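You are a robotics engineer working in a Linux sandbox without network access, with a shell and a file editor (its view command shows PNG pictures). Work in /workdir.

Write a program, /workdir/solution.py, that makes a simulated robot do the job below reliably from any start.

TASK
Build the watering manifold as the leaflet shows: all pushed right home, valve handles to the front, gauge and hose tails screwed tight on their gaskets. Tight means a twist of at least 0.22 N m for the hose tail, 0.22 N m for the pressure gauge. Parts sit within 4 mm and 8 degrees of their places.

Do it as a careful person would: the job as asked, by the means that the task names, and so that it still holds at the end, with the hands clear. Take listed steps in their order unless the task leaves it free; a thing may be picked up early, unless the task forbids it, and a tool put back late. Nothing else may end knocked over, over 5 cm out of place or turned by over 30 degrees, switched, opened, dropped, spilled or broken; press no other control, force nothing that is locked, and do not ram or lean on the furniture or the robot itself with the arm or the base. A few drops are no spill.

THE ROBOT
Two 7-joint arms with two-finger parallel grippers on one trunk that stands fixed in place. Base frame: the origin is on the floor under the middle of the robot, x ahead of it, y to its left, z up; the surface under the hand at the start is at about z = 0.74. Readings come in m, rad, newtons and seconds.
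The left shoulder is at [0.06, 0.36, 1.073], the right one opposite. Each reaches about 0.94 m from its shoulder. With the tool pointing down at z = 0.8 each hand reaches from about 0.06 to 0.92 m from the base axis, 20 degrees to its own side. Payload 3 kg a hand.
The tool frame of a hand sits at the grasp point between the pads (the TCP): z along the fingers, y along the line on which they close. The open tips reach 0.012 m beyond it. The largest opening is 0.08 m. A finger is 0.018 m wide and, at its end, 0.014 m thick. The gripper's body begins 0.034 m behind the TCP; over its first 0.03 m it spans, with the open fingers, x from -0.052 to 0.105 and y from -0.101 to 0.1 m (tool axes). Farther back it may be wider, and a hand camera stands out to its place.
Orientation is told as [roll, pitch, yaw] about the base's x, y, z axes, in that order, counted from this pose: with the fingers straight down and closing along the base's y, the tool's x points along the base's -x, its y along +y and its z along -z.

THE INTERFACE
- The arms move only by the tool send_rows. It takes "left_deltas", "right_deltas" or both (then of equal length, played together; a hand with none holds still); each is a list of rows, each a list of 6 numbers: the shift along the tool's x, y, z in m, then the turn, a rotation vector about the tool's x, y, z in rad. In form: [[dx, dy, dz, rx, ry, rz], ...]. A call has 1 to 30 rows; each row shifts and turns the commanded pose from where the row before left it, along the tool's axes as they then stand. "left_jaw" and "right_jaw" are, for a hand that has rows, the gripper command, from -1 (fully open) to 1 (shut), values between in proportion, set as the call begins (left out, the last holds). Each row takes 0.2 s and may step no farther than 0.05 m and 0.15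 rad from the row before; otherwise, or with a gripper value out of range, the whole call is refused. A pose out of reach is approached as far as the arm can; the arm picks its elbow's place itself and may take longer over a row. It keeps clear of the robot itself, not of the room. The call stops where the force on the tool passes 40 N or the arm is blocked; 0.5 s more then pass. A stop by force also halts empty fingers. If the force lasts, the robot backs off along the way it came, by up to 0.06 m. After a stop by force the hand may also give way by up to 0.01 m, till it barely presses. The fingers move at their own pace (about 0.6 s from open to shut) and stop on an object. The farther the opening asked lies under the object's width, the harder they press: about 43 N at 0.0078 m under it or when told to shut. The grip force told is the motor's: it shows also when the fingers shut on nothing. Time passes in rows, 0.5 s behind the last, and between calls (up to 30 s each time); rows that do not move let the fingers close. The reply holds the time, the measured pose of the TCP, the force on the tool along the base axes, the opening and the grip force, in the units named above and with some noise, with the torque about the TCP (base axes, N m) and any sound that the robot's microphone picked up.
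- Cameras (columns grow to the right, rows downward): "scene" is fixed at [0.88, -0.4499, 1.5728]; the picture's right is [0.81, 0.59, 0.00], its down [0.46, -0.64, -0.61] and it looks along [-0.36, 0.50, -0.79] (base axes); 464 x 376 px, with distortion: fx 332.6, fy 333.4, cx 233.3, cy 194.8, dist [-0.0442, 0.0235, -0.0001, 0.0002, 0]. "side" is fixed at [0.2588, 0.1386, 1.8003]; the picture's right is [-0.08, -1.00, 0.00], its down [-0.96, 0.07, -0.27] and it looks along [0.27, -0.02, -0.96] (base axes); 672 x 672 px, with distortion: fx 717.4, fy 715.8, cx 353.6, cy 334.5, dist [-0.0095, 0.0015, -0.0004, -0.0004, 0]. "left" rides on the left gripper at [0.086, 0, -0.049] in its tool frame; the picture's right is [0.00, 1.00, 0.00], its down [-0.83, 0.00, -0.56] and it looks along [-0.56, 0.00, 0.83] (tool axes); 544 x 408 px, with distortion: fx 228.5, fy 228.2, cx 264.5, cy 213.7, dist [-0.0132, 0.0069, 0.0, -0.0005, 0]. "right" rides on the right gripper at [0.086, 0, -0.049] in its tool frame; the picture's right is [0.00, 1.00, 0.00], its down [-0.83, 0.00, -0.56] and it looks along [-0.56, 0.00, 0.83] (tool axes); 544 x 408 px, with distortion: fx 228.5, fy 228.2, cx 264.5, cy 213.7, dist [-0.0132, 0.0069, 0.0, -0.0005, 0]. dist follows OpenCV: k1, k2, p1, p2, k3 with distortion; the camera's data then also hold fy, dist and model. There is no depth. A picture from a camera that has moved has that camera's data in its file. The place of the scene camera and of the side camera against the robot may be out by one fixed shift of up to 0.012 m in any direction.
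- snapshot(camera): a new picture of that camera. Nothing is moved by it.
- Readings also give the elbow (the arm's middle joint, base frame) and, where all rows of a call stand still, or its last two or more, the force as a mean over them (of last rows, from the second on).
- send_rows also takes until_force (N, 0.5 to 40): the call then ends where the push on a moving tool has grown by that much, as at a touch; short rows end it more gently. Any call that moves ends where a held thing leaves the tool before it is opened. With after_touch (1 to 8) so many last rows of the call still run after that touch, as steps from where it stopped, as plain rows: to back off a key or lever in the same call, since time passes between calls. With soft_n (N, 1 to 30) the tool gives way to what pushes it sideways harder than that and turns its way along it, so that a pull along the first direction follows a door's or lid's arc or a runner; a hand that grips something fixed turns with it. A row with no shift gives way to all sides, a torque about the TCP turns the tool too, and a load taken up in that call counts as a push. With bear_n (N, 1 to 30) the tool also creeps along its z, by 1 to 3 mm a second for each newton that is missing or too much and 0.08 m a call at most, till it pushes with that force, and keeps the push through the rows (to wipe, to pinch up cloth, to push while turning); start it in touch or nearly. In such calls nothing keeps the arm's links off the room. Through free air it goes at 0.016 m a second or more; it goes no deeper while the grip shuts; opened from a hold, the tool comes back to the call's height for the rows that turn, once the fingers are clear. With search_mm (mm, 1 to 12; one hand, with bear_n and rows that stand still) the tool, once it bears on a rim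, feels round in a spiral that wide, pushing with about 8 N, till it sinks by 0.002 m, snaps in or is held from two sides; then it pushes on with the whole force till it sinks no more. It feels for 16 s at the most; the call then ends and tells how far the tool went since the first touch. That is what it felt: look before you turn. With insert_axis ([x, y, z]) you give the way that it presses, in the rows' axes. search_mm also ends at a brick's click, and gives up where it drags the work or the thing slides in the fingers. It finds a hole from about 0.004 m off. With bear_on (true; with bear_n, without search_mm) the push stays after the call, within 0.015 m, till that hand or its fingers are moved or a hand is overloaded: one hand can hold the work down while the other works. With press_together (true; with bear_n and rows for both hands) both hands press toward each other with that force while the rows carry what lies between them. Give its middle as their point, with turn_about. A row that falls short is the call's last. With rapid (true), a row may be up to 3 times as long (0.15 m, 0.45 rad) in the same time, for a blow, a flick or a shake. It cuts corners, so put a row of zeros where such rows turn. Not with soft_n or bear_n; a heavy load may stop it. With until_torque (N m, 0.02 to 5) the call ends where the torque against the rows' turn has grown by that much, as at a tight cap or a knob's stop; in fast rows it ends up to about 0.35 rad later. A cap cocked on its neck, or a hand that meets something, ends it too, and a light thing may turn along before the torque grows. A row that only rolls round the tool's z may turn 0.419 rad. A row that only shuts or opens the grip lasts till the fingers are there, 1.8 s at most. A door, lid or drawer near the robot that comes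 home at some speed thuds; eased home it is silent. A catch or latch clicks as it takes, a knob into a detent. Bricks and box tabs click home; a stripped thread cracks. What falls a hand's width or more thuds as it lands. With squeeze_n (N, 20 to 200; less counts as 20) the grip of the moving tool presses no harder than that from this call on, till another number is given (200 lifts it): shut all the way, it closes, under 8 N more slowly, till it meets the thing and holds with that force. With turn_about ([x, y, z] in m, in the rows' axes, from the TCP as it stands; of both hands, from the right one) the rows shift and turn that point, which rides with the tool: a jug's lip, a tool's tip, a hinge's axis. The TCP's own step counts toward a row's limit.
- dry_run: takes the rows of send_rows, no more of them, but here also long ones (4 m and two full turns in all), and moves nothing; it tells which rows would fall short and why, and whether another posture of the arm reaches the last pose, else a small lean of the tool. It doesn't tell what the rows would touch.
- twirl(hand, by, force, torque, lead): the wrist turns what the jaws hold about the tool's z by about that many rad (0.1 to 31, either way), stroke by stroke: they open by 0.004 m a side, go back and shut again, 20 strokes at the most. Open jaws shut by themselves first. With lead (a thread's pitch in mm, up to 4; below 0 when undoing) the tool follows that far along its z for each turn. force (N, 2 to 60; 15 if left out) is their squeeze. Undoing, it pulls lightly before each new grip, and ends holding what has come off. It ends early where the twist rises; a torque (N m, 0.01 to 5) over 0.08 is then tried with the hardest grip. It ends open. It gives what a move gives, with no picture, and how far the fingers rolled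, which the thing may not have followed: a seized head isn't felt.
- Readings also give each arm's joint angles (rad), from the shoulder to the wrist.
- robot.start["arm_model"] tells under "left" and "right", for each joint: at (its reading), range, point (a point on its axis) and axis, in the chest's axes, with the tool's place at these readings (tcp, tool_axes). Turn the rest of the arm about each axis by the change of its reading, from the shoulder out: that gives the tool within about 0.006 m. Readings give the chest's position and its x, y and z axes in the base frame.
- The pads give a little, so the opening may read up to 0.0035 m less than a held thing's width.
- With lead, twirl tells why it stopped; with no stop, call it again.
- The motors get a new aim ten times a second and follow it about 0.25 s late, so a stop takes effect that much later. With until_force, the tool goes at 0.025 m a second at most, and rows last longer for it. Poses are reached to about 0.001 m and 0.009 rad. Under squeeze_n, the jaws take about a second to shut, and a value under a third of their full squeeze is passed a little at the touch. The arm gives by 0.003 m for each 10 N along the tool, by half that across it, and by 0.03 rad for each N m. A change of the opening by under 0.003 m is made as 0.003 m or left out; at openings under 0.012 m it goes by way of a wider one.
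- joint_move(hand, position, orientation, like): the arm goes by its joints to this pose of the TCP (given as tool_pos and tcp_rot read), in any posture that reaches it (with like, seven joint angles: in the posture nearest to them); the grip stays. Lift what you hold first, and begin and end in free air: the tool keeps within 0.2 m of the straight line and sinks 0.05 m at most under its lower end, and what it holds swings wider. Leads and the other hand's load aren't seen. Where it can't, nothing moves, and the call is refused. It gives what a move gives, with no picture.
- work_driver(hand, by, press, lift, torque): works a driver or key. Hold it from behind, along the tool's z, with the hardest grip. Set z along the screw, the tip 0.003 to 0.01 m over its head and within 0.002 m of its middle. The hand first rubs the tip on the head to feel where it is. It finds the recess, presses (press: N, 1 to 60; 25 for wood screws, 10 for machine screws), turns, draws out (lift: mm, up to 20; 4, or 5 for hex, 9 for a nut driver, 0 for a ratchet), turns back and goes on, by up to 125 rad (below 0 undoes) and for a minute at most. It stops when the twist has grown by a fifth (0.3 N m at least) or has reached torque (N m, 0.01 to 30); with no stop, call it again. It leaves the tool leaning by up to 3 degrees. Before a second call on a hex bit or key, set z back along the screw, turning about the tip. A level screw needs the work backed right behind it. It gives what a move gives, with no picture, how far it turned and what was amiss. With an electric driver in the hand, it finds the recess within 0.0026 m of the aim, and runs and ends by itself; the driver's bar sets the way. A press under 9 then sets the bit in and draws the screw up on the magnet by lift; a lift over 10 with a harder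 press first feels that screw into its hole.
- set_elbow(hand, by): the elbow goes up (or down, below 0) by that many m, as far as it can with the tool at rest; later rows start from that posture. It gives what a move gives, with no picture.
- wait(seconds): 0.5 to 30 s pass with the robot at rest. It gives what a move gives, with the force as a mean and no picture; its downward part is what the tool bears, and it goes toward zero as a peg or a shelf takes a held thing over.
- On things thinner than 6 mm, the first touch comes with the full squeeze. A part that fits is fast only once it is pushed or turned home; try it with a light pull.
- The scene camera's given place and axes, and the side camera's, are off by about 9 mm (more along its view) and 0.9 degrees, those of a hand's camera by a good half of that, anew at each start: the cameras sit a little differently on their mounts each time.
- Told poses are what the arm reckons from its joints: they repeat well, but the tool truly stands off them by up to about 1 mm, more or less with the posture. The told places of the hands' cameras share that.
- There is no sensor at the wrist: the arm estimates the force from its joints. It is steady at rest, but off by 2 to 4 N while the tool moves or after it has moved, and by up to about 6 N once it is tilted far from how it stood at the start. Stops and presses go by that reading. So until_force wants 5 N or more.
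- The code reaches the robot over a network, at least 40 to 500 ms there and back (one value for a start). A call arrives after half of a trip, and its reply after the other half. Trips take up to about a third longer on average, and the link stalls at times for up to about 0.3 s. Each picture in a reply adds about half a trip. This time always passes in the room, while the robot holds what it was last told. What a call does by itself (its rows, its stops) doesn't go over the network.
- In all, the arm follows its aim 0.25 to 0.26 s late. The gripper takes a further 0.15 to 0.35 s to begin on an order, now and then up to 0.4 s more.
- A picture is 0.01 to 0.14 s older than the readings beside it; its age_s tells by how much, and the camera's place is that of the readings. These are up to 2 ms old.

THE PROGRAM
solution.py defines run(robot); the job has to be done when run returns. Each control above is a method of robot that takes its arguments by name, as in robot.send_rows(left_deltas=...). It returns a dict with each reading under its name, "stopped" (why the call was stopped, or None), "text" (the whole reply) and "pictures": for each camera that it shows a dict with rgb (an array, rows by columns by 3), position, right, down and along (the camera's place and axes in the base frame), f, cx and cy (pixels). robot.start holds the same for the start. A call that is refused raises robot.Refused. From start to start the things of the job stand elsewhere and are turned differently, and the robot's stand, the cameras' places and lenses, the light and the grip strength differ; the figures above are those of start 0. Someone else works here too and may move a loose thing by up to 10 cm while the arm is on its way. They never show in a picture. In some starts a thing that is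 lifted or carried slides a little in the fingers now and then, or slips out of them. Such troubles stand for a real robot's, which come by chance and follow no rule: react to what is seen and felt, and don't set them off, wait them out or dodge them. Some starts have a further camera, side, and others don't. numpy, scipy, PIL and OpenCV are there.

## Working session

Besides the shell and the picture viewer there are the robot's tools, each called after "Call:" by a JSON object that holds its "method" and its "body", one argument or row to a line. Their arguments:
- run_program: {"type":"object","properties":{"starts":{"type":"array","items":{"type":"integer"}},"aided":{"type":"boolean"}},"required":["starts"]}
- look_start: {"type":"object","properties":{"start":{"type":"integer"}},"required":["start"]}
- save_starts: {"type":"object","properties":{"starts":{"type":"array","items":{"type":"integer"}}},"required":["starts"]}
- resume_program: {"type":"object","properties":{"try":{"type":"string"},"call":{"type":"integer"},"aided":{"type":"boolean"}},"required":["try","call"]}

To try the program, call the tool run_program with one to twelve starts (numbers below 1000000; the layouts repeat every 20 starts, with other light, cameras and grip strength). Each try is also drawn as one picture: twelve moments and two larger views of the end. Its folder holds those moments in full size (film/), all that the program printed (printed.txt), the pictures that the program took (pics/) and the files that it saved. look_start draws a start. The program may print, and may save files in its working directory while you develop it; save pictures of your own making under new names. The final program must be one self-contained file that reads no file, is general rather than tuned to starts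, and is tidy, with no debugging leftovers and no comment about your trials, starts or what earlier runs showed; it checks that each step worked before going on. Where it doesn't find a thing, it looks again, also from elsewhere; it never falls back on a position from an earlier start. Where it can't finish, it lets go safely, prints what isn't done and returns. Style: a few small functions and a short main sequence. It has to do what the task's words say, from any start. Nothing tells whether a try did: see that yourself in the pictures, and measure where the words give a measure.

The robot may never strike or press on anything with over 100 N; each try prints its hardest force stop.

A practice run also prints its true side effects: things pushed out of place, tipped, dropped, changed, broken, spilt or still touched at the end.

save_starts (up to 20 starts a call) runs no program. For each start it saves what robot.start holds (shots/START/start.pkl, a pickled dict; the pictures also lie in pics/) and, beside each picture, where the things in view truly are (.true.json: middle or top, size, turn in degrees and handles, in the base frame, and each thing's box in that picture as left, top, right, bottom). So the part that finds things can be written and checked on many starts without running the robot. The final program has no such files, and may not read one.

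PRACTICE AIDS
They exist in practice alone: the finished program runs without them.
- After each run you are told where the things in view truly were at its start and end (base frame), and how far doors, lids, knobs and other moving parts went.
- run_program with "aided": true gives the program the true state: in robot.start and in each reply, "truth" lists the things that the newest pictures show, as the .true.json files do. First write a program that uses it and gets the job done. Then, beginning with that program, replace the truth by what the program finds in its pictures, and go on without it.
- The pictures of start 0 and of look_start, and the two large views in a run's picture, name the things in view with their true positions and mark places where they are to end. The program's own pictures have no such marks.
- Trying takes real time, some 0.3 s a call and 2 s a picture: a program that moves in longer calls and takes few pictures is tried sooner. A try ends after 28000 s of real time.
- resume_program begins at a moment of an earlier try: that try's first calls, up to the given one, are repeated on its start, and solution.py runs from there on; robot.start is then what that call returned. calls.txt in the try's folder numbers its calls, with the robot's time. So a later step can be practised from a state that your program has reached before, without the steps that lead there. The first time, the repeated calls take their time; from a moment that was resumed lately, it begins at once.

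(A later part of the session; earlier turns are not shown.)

Call:
{"method": "run_program", "body": {
  "starts": [0,1,2,3,4,5,6,7,8,9],
  "aided": true
}}

```text
start 0: the program ran to its end; ended at 107 s after 68 calls; force stops 0; side effects: none; picture: runs/023_start0/film.png
truly, at the start (base frame, m): white riser middle [0.524, 0.283, 0.775], turned 79.0 degrees; red outlet valve middle [0.756, 0.37, 0.778], turned -83.0 degrees; black gasket middle [0.516, 0.181, 0.761], turned -94.0 degrees; white riser middle [0.669, 0.391, 0.775], turned -35.0 degrees; blue outlet valve middle [0.533, 0.436, 0.778], turned -83.0 degrees; black gasket middle [0.512, 0.116, 0.761], turned -94.0 degrees; white riser middle [0.672, 0.279, 0.775], turned 74.0 degrees; yellow outlet valve middle [0.404, 0.283, 0.778], turned -81.0 degrees; black gasket middle [0.507, 0.051, 0.761], turned -94.0 degrees; white riser middle [0.492, 0.377, 0.775], turned -22.0 degrees; threaded adaptor middle [0.702, -0.305, 0.765], turned -90.0 degrees; black gasket middle [0.502, -0.014, 0.761], turned -94.0 degrees; grey stop end middle [0.461, -0.094, 0.754], turned 76.0 degrees; hose tail middle [0.392, 0.045, 0.761], turned -66.0 degrees; hose tail middle [0.528, -0.115, 0.761], turned -66.0 degrees; hose tail middle [0.396, -0.062, 0.761], turned -96.0 degrees
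truly, at the end (base frame, m): white riser middle [0.524, 0.283, 0.775], turned 79.0 degrees; red outlet valve middle [0.756, 0.37, 0.778], turned -83.0 degrees; black gasket middle [0.516, 0.181, 0.761], turned -94.0 degrees; white riser middle [0.669, 0.391, 0.775], turned -35.0 degrees; blue outlet valve middle [0.533, 0.436, 0.778], turned -83.0 degrees; black gasket middle [0.512, 0.116, 0.761], turned -94.0 degrees; white riser middle [0.672, 0.279, 0.775], turned 74.0 degrees; yellow outlet valve middle [0.404, 0.283, 0.778], turned -81.0 degrees; black gasket middle [0.507, 0.051, 0.761], turned -94.0 degrees; white riser middle [0.492, 0.377, 0.775], turned -22.0 degrees; threaded adaptor middle [0.702, -0.305, 0.765], turned -90.0 degrees; black gasket middle [0.502, -0.014, 0.761], turned -94.0 degrees; grey stop end middle [0.461, -0.094, 0.754], turned 76.0 degrees; hose tail middle [0.392, 0.045, 0.761], turned -66.0 degrees; hose tail middle [0.528, -0.115, 0.761], turned -66.0 degrees; hose tail middle [0.396, -0.062, 0.761], turned -96.0 degrees
t 106.7

start 1: the program ran to its end; ended at 105 s after 67 calls; force stops 0; side effects: none; picture: runs/023_start1/film.png
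truly, at the start (base frame, m): white riser middle [0.579, 0.435, 0.775], turned 105.0 degrees; red outlet valve middle [0.803, 0.438, 0.778], turned -119.0 degrees; black gasket middle [0.554, 0.276, 0.761], turned -90.0 degrees; white riser middle [0.756, 0.289, 0.775], turned -179.0 degrees; blue outlet valve middle [0.592, 0.489, 0.778], turned 92.0 degrees; black gasket middle [0.554, 0.211, 0.761], turned -90.0 degrees; white riser middle [0.412, 0.27, 0.775], turned -59.0 degrees; yellow outlet valve middle [0.458, 0.36, 0.778], turned 144.0 degrees; black gasket middle [0.554, 0.146, 0.761], turned -90.0 degrees; white riser middle [0.539, 0.358, 0.775], turned -54.0 degrees; threaded adaptor middle [0.569, -0.05, 0.765], turned -144.0 degrees; black gasket middle [0.555, 0.081, 0.761], turned -90.0 degrees; grey stop end middle [0.458, -0.097, 0.754], turned 175.0 degrees; hose tail middle [0.464, 0.116, 0.761], turned -121.0 degrees; hose tail middle [0.467, 0.042, 0.754], turned -85.0 degrees; hose tail middle [0.564, -0.121, 0.754], turned 31.0 degrees
truly, at the end (base frame, m): white riser middle [0.579, 0.435, 0.775], turned 105.0 degrees; red outlet valve middle [0.803, 0.438, 0.778], turned -119.0 degrees; black gasket middle [0.554, 0.276, 0.761], turned -90.0 degrees; white riser middle [0.756, 0.289, 0.775], turned -179.0 degrees; blue outlet valve middle [0.592, 0.489, 0.778], turned 92.0 degrees; black gasket middle [0.554, 0.211, 0.761], turned -90.0 degrees; white riser middle [0.412, 0.27, 0.775], turned -59.0 degrees; yellow outlet valve middle [0.458, 0.36, 0.778], turned 144.0 degrees; black gasket middle [0.554, 0.146, 0.761], turned -90.0 degrees; white riser middle [0.539, 0.358, 0.775], turned -54.0 degrees; threaded adaptor middle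 [0.569, -0.05, 0.765], turned -144.0 degrees; black gasket middle [0.555, 0.081, 0.761], turned -90.0 degrees; grey stop end middle [0.458, -0.097, 0.754], turned 175.0 degrees; hose tail middle [0.464, 0.116, 0.761], turned -121.0 degrees; hose tail middle [0.467, 0.042, 0.754], turned -85.0 degrees; hose tail middle [0.564, -0.121, 0.754], turned 31.0 degrees
no cal right 0
t 105.5

start 2: the program ran to its end; ended at 104 s after 64 calls; force stops 0; side effects: none; picture: runs/023_start2/film.png
truly, at the start (base frame, m): white riser middle [0.315, 0.234, 0.775], turned -1.0 degrees; red outlet valve middle [0.638, 0.215, 0.778], turned 47.0 degrees; black gasket middle [0.469, 0.053, 0.761], turned -95.0 degrees; white riser middle [0.651, 0.013, 0.775], turned 44.0 degrees; blue outlet valve middle [0.515, 0.313, 0.778], turned 24.0 degrees; black gasket middle [0.464, -0.012, 0.761], turned -95.0 degrees; white riser middle [0.513, 0.153, 0.775], turned -164.0 degrees; yellow outlet valve middle [0.439, 0.224, 0.778], turned -56.0 degrees; black gasket middle [0.458, -0.077, 0.761], turned -95.0 degrees; white riser middle [0.309, -0.173, 0.775], turned 89.0 degrees; threaded adaptor middle [0.648, -0.229, 0.765], turned -136.0 degrees; black gasket middle [0.452, -0.141, 0.761], turned -95.0 degrees; grey stop end middle [0.649, -0.091, 0.754], turned 7.0 degrees; hose tail middle [0.35, -0.08, 0.761], turned -102.0 degrees; hose tail middle [0.422, -0.265, 0.754], turned -174.0 degrees; hose tail middle [0.341, -0.257, 0.761], turned -64.0 degrees
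truly, at the end (base frame, m): white riser middle [0.315, 0.234, 0.775], turned -1.0 degrees; red outlet valve middle [0.638, 0.215, 0.778], turned 47.0 degrees; black gasket middle [0.469, 0.053, 0.761], turned -95.0 degrees; white riser middle [0.651, 0.013, 0.775], turned 44.0 degrees; blue outlet valve middle [0.515, 0.313, 0.778], turned 24.0 degrees; black gasket middle [0.464, -0.012, 0.761], turned -95.0 degrees; white riser middle [0.513, 0.153, 0.775], turned -164.0 degrees; yellow outlet valve middle [0.439, 0.224, 0.778], turned -56.0 degrees; black gasket middle [0.458, -0.077, 0.761], turned -95.0 degrees; white riser middle [0.309, -0.173, 0.775], turned 89.0 degrees; threaded adaptor middle [0.648, -0.229, 0.765], turned -136.0 degrees; black gasket middle [0.452, -0.141, 0.761], turned -95.0 degrees; grey stop end middle [0.649, -0.091, 0.754], turned 7.0 degrees; hose tail middle [0.35, -0.08, 0.761], turned -102.0 degrees; hose tail middle [0.422, -0.265, 0.754], turned -174.0 degrees; hose tail middle [0.341, -0.257, 0.761], turned -64.0 degrees
unreachable white riser (0.315, 0.234, 0.775)
unreachable hose tail (0.341, -0.257, 0.761)
t 104.4

start 3: the program ran to its end; ended at 132 s after 68 calls; force stops 0; side effects: none; picture: runs/023_start3/film.png
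truly, at the start (base frame, m): white riser middle [0.511, 0.327, 0.775], turned -163.0 degrees; red outlet valve middle [0.724, 0.366, 0.778], turned -102.0 degrees; black gasket middle [0.572, 0.108, 0.761], turned -92.0 degrees; white riser middle [0.727, 0.18, 0.775], turned -164.0 degrees; blue outlet valve middle [0.577, 0.348, 0.778], turned -79.0 degrees; black gasket middle [0.57, 0.043, 0.761], turned -92.0 degrees; white riser middle [0.447, 0.334, 0.775], turned 157.0 degrees; yellow outlet valve middle [0.506, 0.2, 0.778], turned -125.0 degrees; black gasket middle [0.567, -0.022, 0.761], turned -92.0 degrees; white riser middle [0.414, -0.075, 0.775], turned 27.0 degrees; threaded adaptor middle [0.496, 0.093, 0.765], turned -175.0 degrees; black gasket middle [0.565, -0.087, 0.761], turned -92.0 degrees; grey stop end middle [0.773, -0.159, 0.754], turned 96.0 degrees; hose tail middle [0.464, -0.018, 0.761], turned -103.0 degrees; hose tail middle [0.58, -0.205, 0.761], turned -61.0 degrees; hose tail middle [0.405, -0.141, 0.761], turned -86.0 degrees
truly, at the end (base frame, m): white riser middle [0.511, 0.327, 0.775], turned -163.0 degrees; red outlet valve middle [0.724, 0.366, 0.778], turned -102.0 degrees; black gasket middle [0.572, 0.108, 0.761], turned -92.0 degrees; white riser middle [0.727, 0.18, 0.775], turned -164.0 degrees; blue outlet valve middle [0.577, 0.348, 0.778], turned -79.0 degrees; black gasket middle [0.57, 0.043, 0.761], turned -92.0 degrees; white riser middle [0.447, 0.334, 0.775], turned 157.0 degrees; yellow outlet valve middle [0.506, 0.2, 0.778], turned -125.0 degrees; black gasket middle [0.567, -0.022, 0.761], turned -92.0 degrees; white riser middle [0.414, -0.075, 0.775], turned 27.0 degrees; threaded adaptor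 middle [0.496, 0.093, 0.765], turned -175.0 degrees; black gasket middle [0.565, -0.087, 0.761], turned -92.0 degrees; grey stop end middle [0.773, -0.159, 0.754], turned 96.0 degrees; hose tail middle [0.464, -0.018, 0.761], turned -103.0 degrees; hose tail middle [0.58, -0.205, 0.761], turned -61.0 degrees; hose tail middle [0.405, -0.141, 0.761], turned -86.0 degrees
t 132.2

start 4: the program ran to its end; ended at 117 s after 68 calls; force stops 0; side effects: none; picture: runs/023_start4/film.png
truly, at the start (base frame, m): white riser middle [0.624, 0.365, 0.775], turned 35.0 degrees; red outlet valve middle [0.714, 0.268, 0.778], turned 163.0 degrees; black gasket middle [0.52, 0.236, 0.761], turned -88.0 degrees; white riser middle [0.755, 0.092, 0.775], turned -179.0 degrees; blue outlet valve middle [0.692, 0.377, 0.778], turned 166.0 degrees; black gasket middle [0.523, 0.171, 0.761], turned -88.0 degrees; white riser middle [0.393, 0.142, 0.775], turned -83.0 degrees; yellow outlet valve middle [0.417, 0.23, 0.778], turned -86.0 degrees; black gasket middle [0.525, 0.106, 0.761], turned -88.0 degrees; white riser middle [0.46, 0.317, 0.775], turned 35.0 degrees; threaded adaptor middle [0.356, 0.065, 0.765], turned -55.0 degrees; black gasket middle [0.528, 0.041, 0.761], turned -88.0 degrees; grey stop end middle [0.729, 0.031, 0.754], turned 69.0 degrees; hose tail middle [0.449, 0.064, 0.761], turned -100.0 degrees; hose tail middle [0.517, -0.079, 0.754], turned 7.0 degrees; hose tail middle [0.365, -0.111, 0.754], turned -162.0 degrees
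truly, at the end (base frame, m): white riser middle [0.624, 0.365, 0.775], turned 35.0 degrees; red outlet valve middle [0.714, 0.268, 0.778], turned 163.0 degrees; black gasket middle [0.52, 0.236, 0.761], turned -88.0 degrees; white riser middle [0.755, 0.092, 0.775], turned -179.0 degrees; blue outlet valve middle [0.692, 0.377, 0.778], turned 166.0 degrees; black gasket middle [0.523, 0.171, 0.761], turned -88.0 degrees; white riser middle [0.393, 0.142, 0.775], turned -83.0 degrees; yellow outlet valve middle [0.417, 0.23, 0.778], turned -86.0 degrees; black gasket middle [0.525, 0.106, 0.761], turned -88.0 degrees; white riser middle [0.46, 0.317, 0.775], turned 35.0 degrees; threaded adaptor middle [0.356, 0.065, 0.765], turned -55.0 degrees; black gasket middle [0.528, 0.041, 0.761], turned -88.0 degrees; grey stop end middle [0.729, 0.031, 0.754], turned 69.0 degrees; hose tail middle [0.449, 0.064, 0.761], turned -100.0 degrees; hose tail middle [0.517, -0.079, 0.754], turned 7.0 degrees; hose tail middle [0.365, -0.111, 0.754], turned -162.0 degrees
t 116.6

start 5: the program ran to its end; ended at 101 s after 66 calls; force stops 0; side effects: none; picture: runs/023_start5/film.png
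truly, at the start (base frame, m): white riser middle [0.36, 0.175, 0.775], turned 66.0 degrees; red outlet valve middle [0.683, 0.271, 0.778], turned -33.0 degrees; black gasket middle [0.4, 0.088, 0.761], turned -89.0 degrees; white riser middle [0.642, 0.152, 0.775], turned -119.0 degrees; blue outlet valve middle [0.515, 0.279, 0.778], turned 63.0 degrees; black gasket middle [0.401, 0.023, 0.761], turned -89.0 degrees; white riser middle [0.63, 0.003, 0.775], turned 158.0 degrees; yellow outlet valve middle [0.367, 0.23, 0.778], turned -91.0 degrees; black gasket middle [0.402, -0.042, 0.761], turned -89.0 degrees; white riser middle [0.338, 0.105, 0.775], turned -105.0 degrees; threaded adaptor middle [0.302, -0.337, 0.765], turned -63.0 degrees; black gasket middle [0.403, -0.107, 0.761], turned -89.0 degrees; grey stop end middle [0.451, -0.232, 0.754], turned 178.0 degrees; hose tail middle [0.271, -0.067, 0.761], turned -89.0 degrees; hose tail middle [0.293, -0.13, 0.761], turned -100.0 degrees; hose tail middle [0.361, -0.202, 0.754], turned -89.0 degrees
truly, at the end (base frame, m): white riser middle [0.36, 0.175, 0.775], turned 66.0 degrees; red outlet valve middle [0.683, 0.271, 0.778], turned -33.0 degrees; black gasket middle [0.4, 0.088, 0.761], turned -89.0 degrees; white riser middle [0.642, 0.152, 0.775], turned -119.0 degrees; blue outlet valve middle [0.515, 0.279, 0.778], turned 63.0 degrees; black gasket middle [0.401, 0.023, 0.761], turned -89.0 degrees; white riser middle [0.63, 0.003, 0.775], turned 158.0 degrees; yellow outlet valve middle [0.367, 0.23, 0.778], turned -91.0 degrees; black gasket middle [0.402, -0.042, 0.761], turned -89.0 degrees; white riser middle [0.338, 0.105, 0.775], turned -105.0 degrees; threaded adaptor middle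 [0.302, -0.337, 0.765], turned -63.0 degrees; black gasket middle [0.403, -0.107, 0.761], turned -89.0 degrees; grey stop end middle [0.451, -0.232, 0.754], turned 178.0 degrees; hose tail middle [0.271, -0.067, 0.761], turned -89.0 degrees; hose tail middle [0.293, -0.13, 0.761], turned -100.0 degrees; hose tail middle [0.361, -0.202, 0.754], turned -89.0 degrees
unreachable threaded adaptor (0.302, -0.337, 0.765)
t 101.2

start 6: the program ran to its end; ended at 118 s after 68 calls; force stops 0; side effects: none; picture: runs/023_start6/film.png
truly, at the start (base frame, m): white riser middle [0.393, 0.191, 0.775], turned -115.0 degrees; red outlet valve middle [0.727, 0.195, 0.778], turned -70.0 degrees; black gasket middle [0.501, 0.041, 0.761], turned -84.0 degrees; white riser middle [0.642, 0.251, 0.775], turned 84.0 degrees; blue outlet valve middle [0.477, 0.322, 0.778], turned -113.0 degrees; black gasket middle [0.508, -0.024, 0.761], turned -84.0 degrees; white riser middle [0.464, 0.249, 0.775], turned -106.0 degrees; yellow outlet valve middle [0.569, 0.247, 0.778], turned -94.0 degrees; black gasket middle [0.515, -0.088, 0.761], turned -84.0 degrees; white riser middle [0.705, -0.016, 0.775], turned -32.0 degrees; threaded adaptor middle [0.667, -0.275, 0.765], turned -155.0 degrees; black gasket middle [0.522, -0.153, 0.761], turned -84.0 degrees; grey stop end middle [0.765, -0.209, 0.754], turned -76.0 degrees; hose tail middle [0.372, -0.009, 0.761], turned -110.0 degrees; hose tail middle [0.387, -0.127, 0.754], turned -117.0 degrees; hose tail middle [0.453, -0.262, 0.761], turned -64.0 degrees
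truly, at the end (base frame, m): white riser middle [0.393, 0.191, 0.775], turned -115.0 degrees; red outlet valve middle [0.727, 0.195, 0.778], turned -70.0 degrees; black gasket middle [0.501, 0.041, 0.761], turned -84.0 degrees; white riser middle [0.642, 0.251, 0.775], turned 84.0 degrees; blue outlet valve middle [0.477, 0.322, 0.778], turned -113.0 degrees; black gasket middle [0.508, -0.024, 0.761], turned -84.0 degrees; white riser middle [0.464, 0.249, 0.775], turned -106.0 degrees; yellow outlet valve middle [0.569, 0.247, 0.778], turned -94.0 degrees; black gasket middle [0.515, -0.088, 0.761], turned -84.0 degrees; white riser middle [0.705, -0.016, 0.775], turned -32.0 degrees; threaded adaptor middle [0.667, -0.275, 0.765], turned -155.0 degrees; black gasket middle [0.522, -0.153, 0.761], turned -84.0 degrees; grey stop end middle [0.765, -0.209, 0.754], turned -76.0 degrees; hose tail middle [0.372, -0.009, 0.761], turned -110.0 degrees; hose tail middle [0.387, -0.127, 0.754], turned -117.0 degrees; hose tail middle [0.453, -0.262, 0.761], turned -64.0 degrees
t 117.9

start 7: the program ran to its end; ended at 120 s after 66 calls; force stops 0; side effects: none; picture: runs/023_start7/film.png
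truly, at the start (base frame, m): white riser middle [0.566, 0.416, 0.775], turned 162.0 degrees; red outlet valve middle [0.694, 0.272, 0.778], turned -115.0 degrees; black gasket middle [0.466, 0.057, 0.761], turned -91.0 degrees; white riser middle [0.627, -0.05, 0.775], turned 130.0 degrees; blue outlet valve middle [0.404, 0.348, 0.778], turned 175.0 degrees; black gasket middle [0.465, -0.008, 0.761], turned -91.0 degrees; white riser middle [0.32, -0.287, 0.775], turned 3.0 degrees; yellow outlet valve middle [0.442, 0.15, 0.778], turned 49.0 degrees; black gasket middle [0.464, -0.073, 0.761], turned -91.0 degrees; white riser middle [0.391, -0.105, 0.775], turned 99.0 degrees; threaded adaptor middle [0.544, -0.368, 0.765], turned -50.0 degrees; black gasket middle [0.462, -0.138, 0.761], turned -91.0 degrees; grey stop end middle [0.696, 0.044, 0.754], turned -178.0 degrees; hose tail middle [0.39, -0.039, 0.761], turned -105.0 degrees; hose tail middle [0.31, -0.069, 0.754], turned -144.0 degrees; hose tail middle [0.396, -0.153, 0.761], turned -90.0 degrees
truly, at the end (base frame, m): white riser middle [0.566, 0.416, 0.775], turned 162.0 degrees; red outlet valve middle [0.694, 0.272, 0.778], turned -115.0 degrees; black gasket middle [0.466, 0.057, 0.761], turned -91.0 degrees; white riser middle [0.627, -0.05, 0.775], turned 130.0 degrees; blue outlet valve middle [0.404, 0.348, 0.778], turned 175.0 degrees; black gasket middle [0.465, -0.008, 0.761], turned -91.0 degrees; white riser middle [0.32, -0.287, 0.775], turned 3.0 degrees; yellow outlet valve middle [0.442, 0.15, 0.778], turned 49.0 degrees; black gasket middle [0.464, -0.073, 0.761], turned -91.0 degrees; white riser middle [0.391, -0.105, 0.775], turned 99.0 degrees; threaded adaptor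 middle [0.544, -0.368, 0.765], turned -50.0 degrees; black gasket middle [0.462, -0.138, 0.761], turned -91.0 degrees; grey stop end middle [0.696, 0.044, 0.754], turned -178.0 degrees; hose tail middle [0.39, -0.039, 0.761], turned -105.0 degrees; hose tail middle [0.31, -0.069, 0.754], turned -144.0 degrees; hose tail middle [0.396, -0.153, 0.761], turned -90.0 degrees
unreachable white riser (0.32, -0.287, 0.775)
t 120.1

start 8: the program ran to its end; ended at 108 s after 64 calls; force stops 0; side effects: none; picture: runs/023_start8/film.png
truly, at the start (base frame, m): white riser middle [0.395, 0.488, 0.775], turned 111.0 degrees; red outlet valve middle [0.581, 0.393, 0.778], turned -91.0 degrees; black gasket middle [0.394, 0.26, 0.761], turned -86.0 degrees; white riser middle [0.27, 0.3, 0.775], turned 148.0 degrees; blue outlet valve middle [0.576, 0.477, 0.778], turned -126.0 degrees; black gasket middle [0.399, 0.196, 0.761], turned -86.0 degrees; white riser middle [0.583, 0.053, 0.775], turned 68.0 degrees; yellow outlet valve middle [0.385, 0.386, 0.778], turned -112.0 degrees; black gasket middle [0.404, 0.131, 0.761], turned -86.0 degrees; white riser middle [0.615, 0.206, 0.775], turned 164.0 degrees; threaded adaptor middle [0.426, -0.014, 0.765], turned -126.0 degrees; black gasket middle [0.409, 0.066, 0.761], turned -86.0 degrees; grey stop end middle [0.36, -0.141, 0.754], turned -18.0 degrees; hose tail middle [0.27, 0.156, 0.761], turned -77.0 degrees; hose tail middle [0.322, 0.045, 0.754], turned 81.0 degrees; hose tail middle [0.298, -0.043, 0.754], turned -73.0 degrees
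truly, at the end (base frame, m): white riser middle [0.395, 0.488, 0.775], turned 111.0 degrees; red outlet valve middle [0.581, 0.393, 0.778], turned -91.0 degrees; black gasket middle [0.394, 0.26, 0.761], turned -86.0 degrees; white riser middle [0.27, 0.3, 0.775], turned 148.0 degrees; blue outlet valve middle [0.576, 0.477, 0.778], turned -126.0 degrees; black gasket middle [0.399, 0.196, 0.761], turned -86.0 degrees; white riser middle [0.583, 0.053, 0.775], turned 68.0 degrees; yellow outlet valve middle [0.385, 0.386, 0.778], turned -112.0 degrees; black gasket middle [0.404, 0.131, 0.761], turned -86.0 degrees; white riser middle [0.615, 0.206, 0.775], turned 164.0 degrees; threaded adaptor middle [0.426, -0.014, 0.765], turned -126.0 degrees; black gasket middle [0.409, 0.066, 0.761], turned -86.0 degrees; grey stop end middle [0.36, -0.141, 0.754], turned -18.0 degrees; hose tail middle [0.27, 0.156, 0.761], turned -77.0 degrees; hose tail middle [0.322, 0.045, 0.754], turned 81.0 degrees; hose tail middle [0.298, -0.043, 0.754], turned -73.0 degrees
unreachable hose tail (0.27, 0.156, 0.761)
unreachable white riser (0.27, 0.3, 0.775)
t 108.3

start 9: the program ran to its end; ended at 139 s after 68 calls; force stops 0; side effects: none; picture: runs/023_start9/film.png
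truly, at the start (base frame, m): white riser middle [0.414, 0.254, 0.775], turned 121.0 degrees; red outlet valve middle [0.769, 0.279, 0.778], turned -11.0 degrees; black gasket middle [0.55, 0.134, 0.761], turned -86.0 degrees; white riser middle [0.807, 0.143, 0.775], turned -34.0 degrees; blue outlet valve middle [0.658, 0.263, 0.778], turned -79.0 degrees; black gasket middle [0.555, 0.07, 0.761], turned -86.0 degrees; white riser middle [0.483, -0.121, 0.775], turned 133.0 degrees; yellow outlet valve middle [0.553, 0.228, 0.778], turned -75.0 degrees; black gasket middle [0.56, 0.005, 0.761], turned -86.0 degrees; white riser middle [0.756, 0.069, 0.775], turned 116.0 degrees; threaded adaptor middle [0.521, -0.218, 0.765], turned -87.0 degrees; black gasket middle [0.565, -0.06, 0.761], turned -86.0 degrees; grey stop end middle [0.754, -0.097, 0.754], turned -64.0 degrees; hose tail middle [0.572, -0.152, 0.761], turned -129.0 degrees; hose tail middle [0.418, -0.068, 0.761], turned -90.0 degrees; hose tail middle [0.535, -0.294, 0.761], turned -127.0 degrees
truly, at the end (base frame, m): white riser middle [0.414, 0.254, 0.775], turned 121.0 degrees; red outlet valve middle [0.769, 0.279, 0.778], turned -11.0 degrees; black gasket middle [0.55, 0.134, 0.761], turned -86.0 degrees; white riser middle [0.807, 0.143, 0.775], turned -34.0 degrees; blue outlet valve middle [0.658, 0.263, 0.778], turned -79.0 degrees; black gasket middle [0.555, 0.07, 0.761], turned -86.0 degrees; white riser middle [0.483, -0.121, 0.775], turned 133.0 degrees; yellow outlet valve middle [0.553, 0.228, 0.778], turned -75.0 degrees; black gasket middle [0.56, 0.005, 0.761], turned -86.0 degrees; white riser middle [0.756, 0.069, 0.775], turned 116.0 degrees; threaded adaptor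 middle [0.521, -0.218, 0.765], turned -87.0 degrees; black gasket middle [0.565, -0.06, 0.761], turned -86.0 degrees; grey stop end middle [0.754, -0.097, 0.754], turned -64.0 degrees; hose tail middle [0.572, -0.152, 0.761], turned -129.0 degrees; hose tail middle [0.418, -0.068, 0.761], turned -90.0 degrees; hose tail middle [0.535, -0.294, 0.761], turned -127.0 degrees
t 138.8
```

Call:
{"method": "run_program", "body": {
  "starts": [10,11,12,13,14,15,16,17,18,19],
  "aided": true
}}

```text
start 10: the program ran to its end; ended at 105 s after 68 calls; force stops 0; side effects: none; picture: runs/024_start10/film.png
truly, at the start (base frame, m): white riser middle [0.51, 0.355, 0.775], turned -138.0 degrees; red outlet valve middle [0.638, 0.21, 0.778], turned -90.0 degrees; black gasket middle [0.448, 0.088, 0.761], turned -90.0 degrees; white riser middle [0.316, 0.051, 0.775], turned 47.0 degrees; blue outlet valve middle [0.532, 0.284, 0.778], turned -71.0 degrees; black gasket middle [0.448, 0.023, 0.761], turned -90.0 degrees; white riser middle [0.639, 0.033, 0.775], turned 38.0 degrees; yellow outlet valve middle [0.51, 0.205, 0.778], turned -95.0 degrees; black gasket middle [0.447, -0.042, 0.761], turned -90.0 degrees; white riser middle [0.322, -0.047, 0.775], turned -164.0 degrees; threaded adaptor middle [0.53, -0.323, 0.765], turned -98.0 degrees; black gasket middle [0.447, -0.107, 0.761], turned -90.0 degrees; grey stop end middle [0.672, -0.312, 0.754], turned 65.0 degrees; hose tail middle [0.435, -0.24, 0.761], turned -77.0 degrees; hose tail middle [0.347, -0.148, 0.761], turned -77.0 degrees; hose tail middle [0.468, -0.361, 0.761], turned -65.0 degrees
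truly, at the end (base frame, m): white riser middle [0.51, 0.355, 0.775], turned -138.0 degrees; red outlet valve middle [0.638, 0.21, 0.778], turned -90.0 degrees; black gasket middle [0.448, 0.088, 0.761], turned -90.0 degrees; white riser middle [0.316, 0.051, 0.775], turned 47.0 degrees; blue outlet valve middle [0.532, 0.284, 0.778], turned -71.0 degrees; black gasket middle [0.448, 0.023, 0.761], turned -90.0 degrees; white riser middle [0.639, 0.033, 0.775], turned 38.0 degrees; yellow outlet valve middle [0.51, 0.205, 0.778], turned -95.0 degrees; black gasket middle [0.447, -0.042, 0.761], turned -90.0 degrees; white riser middle [0.322, -0.047, 0.775], turned -164.0 degrees; threaded adaptor middle [0.53, -0.323, 0.765], turned -98.0 degrees; black gasket middle [0.447, -0.107, 0.761], turned -90.0 degrees; grey stop end middle [0.672, -0.312, 0.754], turned 65.0 degrees; hose tail middle [0.435, -0.24, 0.761], turned -77.0 degrees; hose tail middle [0.347, -0.148, 0.761], turned -77.0 degrees; hose tail middle [0.468, -0.361, 0.761], turned -65.0 degrees
t 104.7

start 11: the program ran to its end; ended at 119 s after 68 calls; force stops 0; side effects: none; picture: runs/024_start11/film.png
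truly, at the start (base frame, m): white riser middle [0.644, 0.507, 0.775], turned 143.0 degrees; red outlet valve middle [0.713, 0.335, 0.778], turned -74.0 degrees; black gasket middle [0.5, 0.184, 0.761], turned -89.0 degrees; white riser middle [0.522, 0.523, 0.775], turned 165.0 degrees; blue outlet valve middle [0.509, 0.429, 0.778], turned -18.0 degrees; black gasket middle [0.502, 0.119, 0.761], turned -89.0 degrees; white riser middle [0.679, 0.137, 0.775], turned -122.0 degrees; yellow outlet valve middle [0.408, 0.281, 0.778], turned -87.0 degrees; black gasket middle [0.503, 0.054, 0.761], turned -89.0 degrees; white riser middle [0.45, -0.099, 0.775], turned 156.0 degrees; threaded adaptor middle [0.46, -0.199, 0.765], turned 44.0 degrees; black gasket middle [0.505, -0.011, 0.761], turned -89.0 degrees; grey stop end middle [0.66, -0.239, 0.754], turned 148.0 degrees; hose tail middle [0.426, 0.09, 0.754], turned 21.0 degrees; hose tail middle [0.537, -0.087, 0.754], turned -2.0 degrees; hose tail middle [0.374, -0.056, 0.761], turned -127.0 degrees
truly, at the end (base frame, m): white riser middle [0.644, 0.507, 0.775], turned 143.0 degrees; red outlet valve middle [0.713, 0.335, 0.778], turned -74.0 degrees; black gasket middle [0.5, 0.184, 0.761], turned -89.0 degrees; white riser middle [0.522, 0.523, 0.775], turned 165.0 degrees; blue outlet valve middle [0.509, 0.429, 0.778], turned -18.0 degrees; black gasket middle [0.502, 0.119, 0.761], turned -89.0 degrees; white riser middle [0.679, 0.137, 0.775], turned -122.0 degrees; yellow outlet valve middle [0.408, 0.281, 0.778], turned -87.0 degrees; black gasket middle [0.503, 0.054, 0.761], turned -89.0 degrees; white riser middle [0.45, -0.099, 0.775], turned 156.0 degrees; threaded adaptor middle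 [0.46, -0.199, 0.765], turned 44.0 degrees; black gasket middle [0.505, -0.011, 0.761], turned -89.0 degrees; grey stop end middle [0.66, -0.239, 0.754], turned 148.0 degrees; hose tail middle [0.426, 0.09, 0.754], turned 21.0 degrees; hose tail middle [0.537, -0.087, 0.754], turned -2.0 degrees; hose tail middle [0.374, -0.056, 0.761], turned -127.0 degrees
t 119.2

start 12: the program ran to its end; ended at 125 s after 68 calls; force stops 0; side effects: none; picture: runs/024_start12/film.png
truly, at the start (base frame, m): white riser middle [0.494, 0.079, 0.775], turned 136.0 degrees; red outlet valve middle [0.813, 0.254, 0.778], turned -55.0 degrees; black gasket middle [0.557, 0.077, 0.761], turned -90.0 degrees; white riser middle [0.417, 0.18, 0.775], turned -84.0 degrees; blue outlet valve middle [0.708, 0.247, 0.778], turned -86.0 degrees; black gasket middle [0.558, 0.012, 0.761], turned -90.0 degrees; white riser middle [0.747, -0.104, 0.775], turned 93.0 degrees; yellow outlet valve middle [0.532, 0.213, 0.778], turned 28.0 degrees; black gasket middle [0.558, -0.053, 0.761], turned -90.0 degrees; white riser middle [0.781, 0.129, 0.775], turned -33.0 degrees; threaded adaptor middle [0.574, -0.241, 0.765], turned -3.0 degrees; black gasket middle [0.558, -0.118, 0.761], turned -90.0 degrees; grey stop end middle [0.64, -0.402, 0.754], turned 131.0 degrees; hose tail middle [0.446, -0.064, 0.761], turned -116.0 degrees; hose tail middle [0.44, -0.136, 0.761], turned -107.0 degrees; hose tail middle [0.494, -0.225, 0.754], turned -144.0 degrees
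truly, at the end (base frame, m): white riser middle [0.494, 0.079, 0.775], turned 136.0 degrees; red outlet valve middle [0.813, 0.254, 0.778], turned -55.0 degrees; black gasket middle [0.557, 0.077, 0.761], turned -90.0 degrees; white riser middle [0.417, 0.18, 0.775], turned -84.0 degrees; blue outlet valve middle [0.708, 0.247, 0.778], turned -86.0 degrees; black gasket middle [0.558, 0.012, 0.761], turned -90.0 degrees; white riser middle [0.747, -0.104, 0.775], turned 93.0 degrees; yellow outlet valve middle [0.532, 0.213, 0.778], turned 28.0 degrees; black gasket middle [0.558, -0.053, 0.761], turned -90.0 degrees; white riser middle [0.781, 0.129, 0.775], turned -33.0 degrees; threaded adaptor middle [0.574, -0.241, 0.765], turned -3.0 degrees; black gasket middle [0.558, -0.118, 0.761], turned -90.0 degrees; grey stop end middle [0.64, -0.402, 0.754], turned 131.0 degrees; hose tail middle [0.446, -0.064, 0.761], turned -116.0 degrees; hose tail middle [0.44, -0.136, 0.761], turned -107.0 degrees; hose tail middle [0.494, -0.225, 0.754], turned -144.0 degrees
t 124.6

start 13: the program ran to its end; ended at 134 s after 68 calls; force stops 0; side effects: none; picture: runs/024_start13/film.png
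truly, at the start (base frame, m): white riser middle [0.323, 0.193, 0.775], turned -66.0 degrees; red outlet valve middle [0.617, 0.327, 0.778], turned 158.0 degrees; black gasket middle [0.438, 0.149, 0.761], turned -88.0 degrees; white riser middle [0.347, 0.106, 0.775], turned -89.0 degrees; blue outlet valve middle [0.574, 0.406, 0.778], turned 93.0 degrees; black gasket middle [0.441, 0.084, 0.761], turned -88.0 degrees; white riser middle [0.405, 0.334, 0.775], turned 27.0 degrees; yellow outlet valve middle [0.455, 0.253, 0.778], turned -94.0 degrees; black gasket middle [0.443, 0.019, 0.761], turned -88.0 degrees; white riser middle [0.376, -0.196, 0.775], turned 93.0 degrees; threaded adaptor middle [0.756, -0.163, 0.765], turned -160.0 degrees; black gasket middle [0.445, -0.046, 0.761], turned -88.0 degrees; grey stop end middle [0.504, -0.326, 0.754], turned -51.0 degrees; hose tail middle [0.37, 0.02, 0.754], turned 57.0 degrees; hose tail middle [0.369, -0.084, 0.761], turned -67.0 degrees; hose tail middle [0.484, -0.195, 0.761], turned -113.0 degrees
truly, at the end (base frame, m): white riser middle [0.323, 0.193, 0.775], turned -66.0 degrees; red outlet valve middle [0.617, 0.327, 0.778], turned 158.0 degrees; black gasket middle [0.438, 0.149, 0.761], turned -88.0 degrees; white riser middle [0.347, 0.106, 0.775], turned -89.0 degrees; blue outlet valve middle [0.574, 0.406, 0.778], turned 93.0 degrees; black gasket middle [0.441, 0.084, 0.761], turned -88.0 degrees; white riser middle [0.405, 0.334, 0.775], turned 27.0 degrees; yellow outlet valve middle [0.455, 0.253, 0.778], turned -94.0 degrees; black gasket middle [0.443, 0.019, 0.761], turned -88.0 degrees; white riser middle [0.376, -0.196, 0.775], turned 93.0 degrees; threaded adaptor middle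 [0.756, -0.163, 0.765], turned -160.0 degrees; black gasket middle [0.445, -0.046, 0.761], turned -88.0 degrees; grey stop end middle [0.504, -0.326, 0.754], turned -51.0 degrees; hose tail middle [0.37, 0.02, 0.754], turned 57.0 degrees; hose tail middle [0.369, -0.084, 0.761], turned -67.0 degrees; hose tail middle [0.484, -0.195, 0.761], turned -113.0 degrees
t 133.8

start 14: the program ran to its end; ended at 107 s after 66 calls; force stops 0; side effects: none; picture: runs/024_start14/film.png
truly, at the start (base frame, m): white riser middle [0.587, 0.389, 0.775], turned -121.0 degrees; red outlet valve middle [0.675, 0.304, 0.778], turned -74.0 degrees; black gasket middle [0.457, 0.026, 0.761], turned -90.0 degrees; white riser middle [0.514, 0.199, 0.775], turned -157.0 degrees; blue outlet valve middle [0.525, 0.268, 0.778], turned 4.0 degrees; black gasket middle [0.457, -0.039, 0.761], turned -90.0 degrees; white riser middle [0.352, 0.078, 0.775], turned -127.0 degrees; yellow outlet valve middle [0.451, 0.129, 0.778], turned -76.0 degrees; black gasket middle [0.458, -0.104, 0.761], turned -90.0 degrees; white riser middle [0.305, -0.215, 0.775], turned -74.0 degrees; threaded adaptor middle [0.377, -0.256, 0.765], turned 79.0 degrees; black gasket middle [0.458, -0.169, 0.761], turned -90.0 degrees; grey stop end middle [0.598, -0.255, 0.754], turned 22.0 degrees; hose tail middle [0.357, -0.011, 0.761], turned -93.0 degrees; hose tail middle [0.351, -0.131, 0.761], turned -56.0 degrees; hose tail middle [0.378, -0.194, 0.761], turned -83.0 degrees
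truly, at the end (base frame, m): white riser middle [0.587, 0.389, 0.775], turned -121.0 degrees; red outlet valve middle [0.675, 0.304, 0.778], turned -74.0 degrees; black gasket middle [0.457, 0.026, 0.761], turned -90.0 degrees; white riser middle [0.514, 0.199, 0.775], turned -157.0 degrees; blue outlet valve middle [0.525, 0.268, 0.778], turned 4.0 degrees; black gasket middle [0.457, -0.039, 0.761], turned -90.0 degrees; white riser middle [0.352, 0.078, 0.775], turned -127.0 degrees; yellow outlet valve middle [0.451, 0.129, 0.778], turned -76.0 degrees; black gasket middle [0.458, -0.104, 0.761], turned -90.0 degrees; white riser middle [0.305, -0.215, 0.775], turned -74.0 degrees; threaded adaptor middle [0.377, -0.256, 0.765], turned 79.0 degrees; black gasket middle [0.458, -0.169, 0.761], turned -90.0 degrees; grey stop end middle [0.598, -0.255, 0.754], turned 22.0 degrees; hose tail middle [0.357, -0.011, 0.761], turned -93.0 degrees; hose tail middle [0.351, -0.131, 0.761], turned -56.0 degrees; hose tail middle [0.378, -0.194, 0.761], turned -83.0 degrees
unreachable white riser (0.305, -0.215, 0.775)
t 106.8

start 15: the program ran to its end; ended at 111 s after 66 calls; force stops 0; side effects: none; picture: runs/024_start15/film.png
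truly, at the start (base frame, m): white riser middle [0.281, 0.304, 0.775], turned -49.0 degrees; red outlet valve middle [0.676, 0.326, 0.778], turned 159.0 degrees; black gasket middle [0.413, 0.181, 0.761], turned -89.0 degrees; white riser middle [0.624, 0.011, 0.775], turned -169.0 degrees; blue outlet valve middle [0.472, 0.398, 0.778], turned -116.0 degrees; black gasket middle [0.414, 0.116, 0.761], turned -89.0 degrees; white riser middle [0.312, 0.15, 0.775], turned -146.0 degrees; yellow outlet valve middle [0.43, 0.313, 0.778], turned -58.0 degrees; black gasket middle [0.415, 0.051, 0.761], turned -89.0 degrees; white riser middle [0.648, 0.11, 0.775], turned -87.0 degrees; threaded adaptor middle [0.495, -0.25, 0.765], turned -123.0 degrees; black gasket middle [0.415, -0.014, 0.761], turned -89.0 degrees; grey stop end middle [0.646, -0.125, 0.754], turned -33.0 degrees; hose tail middle [0.278, 0.014, 0.754], turned -159.0 degrees; hose tail middle [0.301, -0.078, 0.761], turned -76.0 degrees; hose tail middle [0.343, -0.153, 0.761], turned -89.0 degrees
truly, at the end (base frame, m): white riser middle [0.281, 0.304, 0.775], turned -49.0 degrees; red outlet valve middle [0.676, 0.326, 0.778], turned 159.0 degrees; black gasket middle [0.413, 0.181, 0.761], turned -89.0 degrees; white riser middle [0.624, 0.011, 0.775], turned -169.0 degrees; blue outlet valve middle [0.472, 0.398, 0.778], turned -116.0 degrees; black gasket middle [0.414, 0.116, 0.761], turned -89.0 degrees; white riser middle [0.312, 0.15, 0.775], turned -146.0 degrees; yellow outlet valve middle [0.43, 0.313, 0.778], turned -58.0 degrees; black gasket middle [0.415, 0.051, 0.761], turned -89.0 degrees; white riser middle [0.648, 0.11, 0.775], turned -87.0 degrees; threaded adaptor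 middle [0.495, -0.25, 0.765], turned -123.0 degrees; black gasket middle [0.415, -0.014, 0.761], turned -89.0 degrees; grey stop end middle [0.646, -0.125, 0.754], turned -33.0 degrees; hose tail middle [0.278, 0.014, 0.754], turned -159.0 degrees; hose tail middle [0.301, -0.078, 0.761], turned -76.0 degrees; hose tail middle [0.343, -0.153, 0.761], turned -89.0 degrees
unreachable white riser (0.281, 0.304, 0.775)
t 111.2

start 16: the program ran to its end; ended at 101 s after 68 calls; force stops 0; side effects: none; picture: runs/024_start16/film.png
truly, at the start (base frame, m): white riser middle [0.599, 0.39, 0.775], turned -166.0 degrees; red outlet valve middle [0.702, 0.411, 0.778], turned -114.0 degrees; black gasket middle [0.527, 0.248, 0.761], turned -92.0 degrees; white riser middle [0.365, 0.028, 0.775], turned -16.0 degrees; blue outlet valve middle [0.609, 0.458, 0.778], turned 61.0 degrees; black gasket middle [0.524, 0.183, 0.761], turned -92.0 degrees; white riser middle [0.708, 0.154, 0.775], turned -165.0 degrees; yellow outlet valve middle [0.507, 0.426, 0.778], turned -121.0 degrees; black gasket middle [0.521, 0.118, 0.761], turned -92.0 degrees; white riser middle [0.414, 0.221, 0.775], turned 108.0 degrees; threaded adaptor middle [0.635, -0.117, 0.765], turned 27.0 degrees; black gasket middle [0.519, 0.053, 0.761], turned -92.0 degrees; grey stop end middle [0.55, -0.142, 0.754], turned -3.0 degrees; hose tail middle [0.444, 0.123, 0.761], turned -95.0 degrees; hose tail middle [0.415, 0.046, 0.761], turned -82.0 degrees; hose tail middle [0.471, -0.156, 0.754], turned -140.0 degrees
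truly, at the end (base frame, m): white riser middle [0.599, 0.39, 0.775], turned -166.0 degrees; red outlet valve middle [0.702, 0.411, 0.778], turned -114.0 degrees; black gasket middle [0.527, 0.248, 0.761], turned -92.0 degrees; white riser middle [0.365, 0.028, 0.775], turned -16.0 degrees; blue outlet valve middle [0.609, 0.458, 0.778], turned 61.0 degrees; black gasket middle [0.524, 0.183, 0.761], turned -92.0 degrees; white riser middle [0.708, 0.154, 0.775], turned -165.0 degrees; yellow outlet valve middle [0.507, 0.426, 0.778], turned -121.0 degrees; black gasket middle [0.521, 0.118, 0.761], turned -92.0 degrees; white riser middle [0.414, 0.221, 0.775], turned 108.0 degrees; threaded adaptor middle [0.635, -0.117, 0.765], turned 27.0 degrees; black gasket middle [0.519, 0.053, 0.761], turned -92.0 degrees; grey stop end middle [0.55, -0.142, 0.754], turned -3.0 degrees; hose tail middle [0.444, 0.123, 0.761], turned -95.0 degrees; hose tail middle [0.415, 0.046, 0.761], turned -82.0 degrees; hose tail middle [0.471, -0.156, 0.754], turned -140.0 degrees
t 101.3

start 17: the program ran to its end; ended at 107 s after 68 calls; force stops 0; side effects: none; picture: runs/024_start17/film.png
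truly, at the start (base frame, m): white riser middle [0.494, 0.445, 0.775], turned 91.0 degrees; red outlet valve middle [0.668, 0.258, 0.778], turned -65.0 degrees; black gasket middle [0.467, 0.146, 0.761], turned -98.0 degrees; white riser middle [0.375, 0.341, 0.775], turned -74.0 degrees; blue outlet valve middle [0.647, 0.398, 0.778], turned -63.0 degrees; black gasket middle [0.458, 0.081, 0.761], turned -98.0 degrees; white riser middle [0.629, -0.041, 0.775], turned 46.0 degrees; yellow outlet valve middle [0.51, 0.335, 0.778], turned -105.0 degrees; black gasket middle [0.449, 0.017, 0.761], turned -98.0 degrees; white riser middle [0.588, 0.284, 0.775], turned 45.0 degrees; threaded adaptor middle [0.682, 0.048, 0.765], turned -154.0 degrees; black gasket middle [0.44, -0.047, 0.761], turned -98.0 degrees; grey stop end middle [0.441, -0.143, 0.754], turned -39.0 degrees; hose tail middle [0.358, 0.023, 0.754], turned -126.0 degrees; hose tail middle [0.325, -0.053, 0.761], turned -112.0 degrees; hose tail middle [0.331, -0.147, 0.761], turned -76.0 degrees
truly, at the end (base frame, m): white riser middle [0.494, 0.445, 0.775], turned 91.0 degrees; red outlet valve middle [0.668, 0.258, 0.778], turned -65.0 degrees; black gasket middle [0.467, 0.146, 0.761], turned -98.0 degrees; white riser middle [0.375, 0.341, 0.775], turned -74.0 degrees; blue outlet valve middle [0.647, 0.398, 0.778], turned -63.0 degrees; black gasket middle [0.458, 0.081, 0.761], turned -98.0 degrees; white riser middle [0.629, -0.041, 0.775], turned 46.0 degrees; yellow outlet valve middle [0.51, 0.335, 0.778], turned -105.0 degrees; black gasket middle [0.449, 0.017, 0.761], turned -98.0 degrees; white riser middle [0.588, 0.284, 0.775], turned 45.0 degrees; threaded adaptor middle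 [0.682, 0.048, 0.765], turned -154.0 degrees; black gasket middle [0.44, -0.047, 0.761], turned -98.0 degrees; grey stop end middle [0.441, -0.143, 0.754], turned -39.0 degrees; hose tail middle [0.358, 0.023, 0.754], turned -126.0 degrees; hose tail middle [0.325, -0.053, 0.761], turned -112.0 degrees; hose tail middle [0.331, -0.147, 0.761], turned -76.0 degrees
t 107.2

start 18: the program ran to its end; ended at 110 s after 68 calls; force stops 0; side effects: none; picture: runs/024_start18/film.png
truly, at the start (base frame, m): white riser middle [0.515, 0.404, 0.775], turned -1.0 degrees; red outlet valve middle [0.712, 0.291, 0.778], turned -96.0 degrees; black gasket middle [0.443, 0.009, 0.761], turned -81.0 degrees; white riser middle [0.29, 0.065, 0.775], turned 15.0 degrees; blue outlet valve middle [0.524, 0.349, 0.778], turned -97.0 degrees; black gasket middle [0.453, -0.055, 0.761], turned -81.0 degrees; white riser middle [0.599, 0.269, 0.775], turned 63.0 degrees; yellow outlet valve middle [0.368, 0.236, 0.778], turned -56.0 degrees; black gasket middle [0.463, -0.12, 0.761], turned -81.0 degrees; white riser middle [0.657, 0.11, 0.775], turned -162.0 degrees; threaded adaptor middle [0.627, -0.412, 0.765], turned -126.0 degrees; black gasket middle [0.473, -0.184, 0.761], turned -81.0 degrees; grey stop end middle [0.424, -0.274, 0.754], turned 7.0 degrees; hose tail middle [0.348, -0.024, 0.761], turned -78.0 degrees; hose tail middle [0.328, -0.096, 0.761], turned -119.0 degrees; hose tail middle [0.344, -0.187, 0.754], turned -42.0 degrees
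truly, at the end (base frame, m): white riser middle [0.515, 0.404, 0.775], turned -1.0 degrees; red outlet valve middle [0.712, 0.291, 0.778], turned -96.0 degrees; black gasket middle [0.443, 0.009, 0.761], turned -81.0 degrees; white riser middle [0.29, 0.065, 0.775], turned 15.0 degrees; blue outlet valve middle [0.524, 0.349, 0.778], turned -97.0 degrees; black gasket middle [0.453, -0.055, 0.761], turned -81.0 degrees; white riser middle [0.599, 0.269, 0.775], turned 63.0 degrees; yellow outlet valve middle [0.368, 0.236, 0.778], turned -56.0 degrees; black gasket middle [0.463, -0.12, 0.761], turned -81.0 degrees; white riser middle [0.657, 0.11, 0.775], turned -162.0 degrees; threaded adaptor middle [0.627, -0.412, 0.765], turned -126.0 degrees; black gasket middle [0.473, -0.184, 0.761], turned -81.0 degrees; grey stop end middle [0.424, -0.274, 0.754], turned 7.0 degrees; hose tail middle [0.348, -0.024, 0.761], turned -78.0 degrees; hose tail middle [0.328, -0.096, 0.761], turned -119.0 degrees; hose tail middle [0.344, -0.187, 0.754], turned -42.0 degrees
t 110.4

start 19: the program ran to its end; ended at 106 s after 64 calls; force stops 0; side effects: none; picture: runs/024_start19/film.png
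truly, at the start (base frame, m): white riser middle [0.622, 0.284, 0.775], turned -42.0 degrees; red outlet valve middle [0.549, 0.453, 0.778], turned -111.0 degrees; black gasket middle [0.401, 0.292, 0.761], turned -84.0 degrees; white riser middle [0.273, 0.298, 0.775], turned -52.0 degrees; blue outlet valve middle [0.293, 0.401, 0.778], turned -141.0 degrees; black gasket middle [0.407, 0.227, 0.761], turned -84.0 degrees; white riser middle [0.453, 0.563, 0.775], turned -143.0 degrees; yellow outlet valve middle [0.437, 0.39, 0.778], turned -84.0 degrees; black gasket middle [0.413, 0.162, 0.761], turned -84.0 degrees; white riser middle [0.58, 0.141, 0.775], turned 144.0 degrees; threaded adaptor middle [0.569, -0.069, 0.765], turned -75.0 degrees; black gasket middle [0.42, 0.097, 0.761], turned -84.0 degrees; grey stop end middle [0.651, -0.043, 0.754], turned -53.0 degrees; hose tail middle [0.291, 0.105, 0.761], turned -117.0 degrees; hose tail middle [0.283, 0.025, 0.754], turned -73.0 degrees; hose tail middle [0.437, 0.01, 0.761], turned -107.0 degrees
truly, at the end (base frame, m): white riser middle [0.622, 0.284, 0.775], turned -42.0 degrees; red outlet valve middle [0.549, 0.453, 0.778], turned -111.0 degrees; black gasket middle [0.401, 0.292, 0.761], turned -84.0 degrees; white riser middle [0.273, 0.298, 0.775], turned -52.0 degrees; blue outlet valve middle [0.293, 0.401, 0.778], turned -141.0 degrees; black gasket middle [0.407, 0.227, 0.761], turned -84.0 degrees; white riser middle [0.453, 0.563, 0.775], turned -143.0 degrees; yellow outlet valve middle [0.437, 0.39, 0.778], turned -84.0 degrees; black gasket middle [0.413, 0.162, 0.761], turned -84.0 degrees; white riser middle [0.58, 0.141, 0.775], turned 144.0 degrees; threaded adaptor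 middle [0.569, -0.069, 0.765], turned -75.0 degrees; black gasket middle [0.42, 0.097, 0.761], turned -84.0 degrees; grey stop end middle [0.651, -0.043, 0.754], turned -53.0 degrees; hose tail middle [0.291, 0.105, 0.761], turned -117.0 degrees; hose tail middle [0.283, 0.025, 0.754], turned -73.0 degrees; hose tail middle [0.437, 0.01, 0.761], turned -107.0 degrees
unreachable white riser (0.273, 0.298, 0.775)
unreachable blue outlet valve (0.293, 0.401, 0.778)
t 105.7
```

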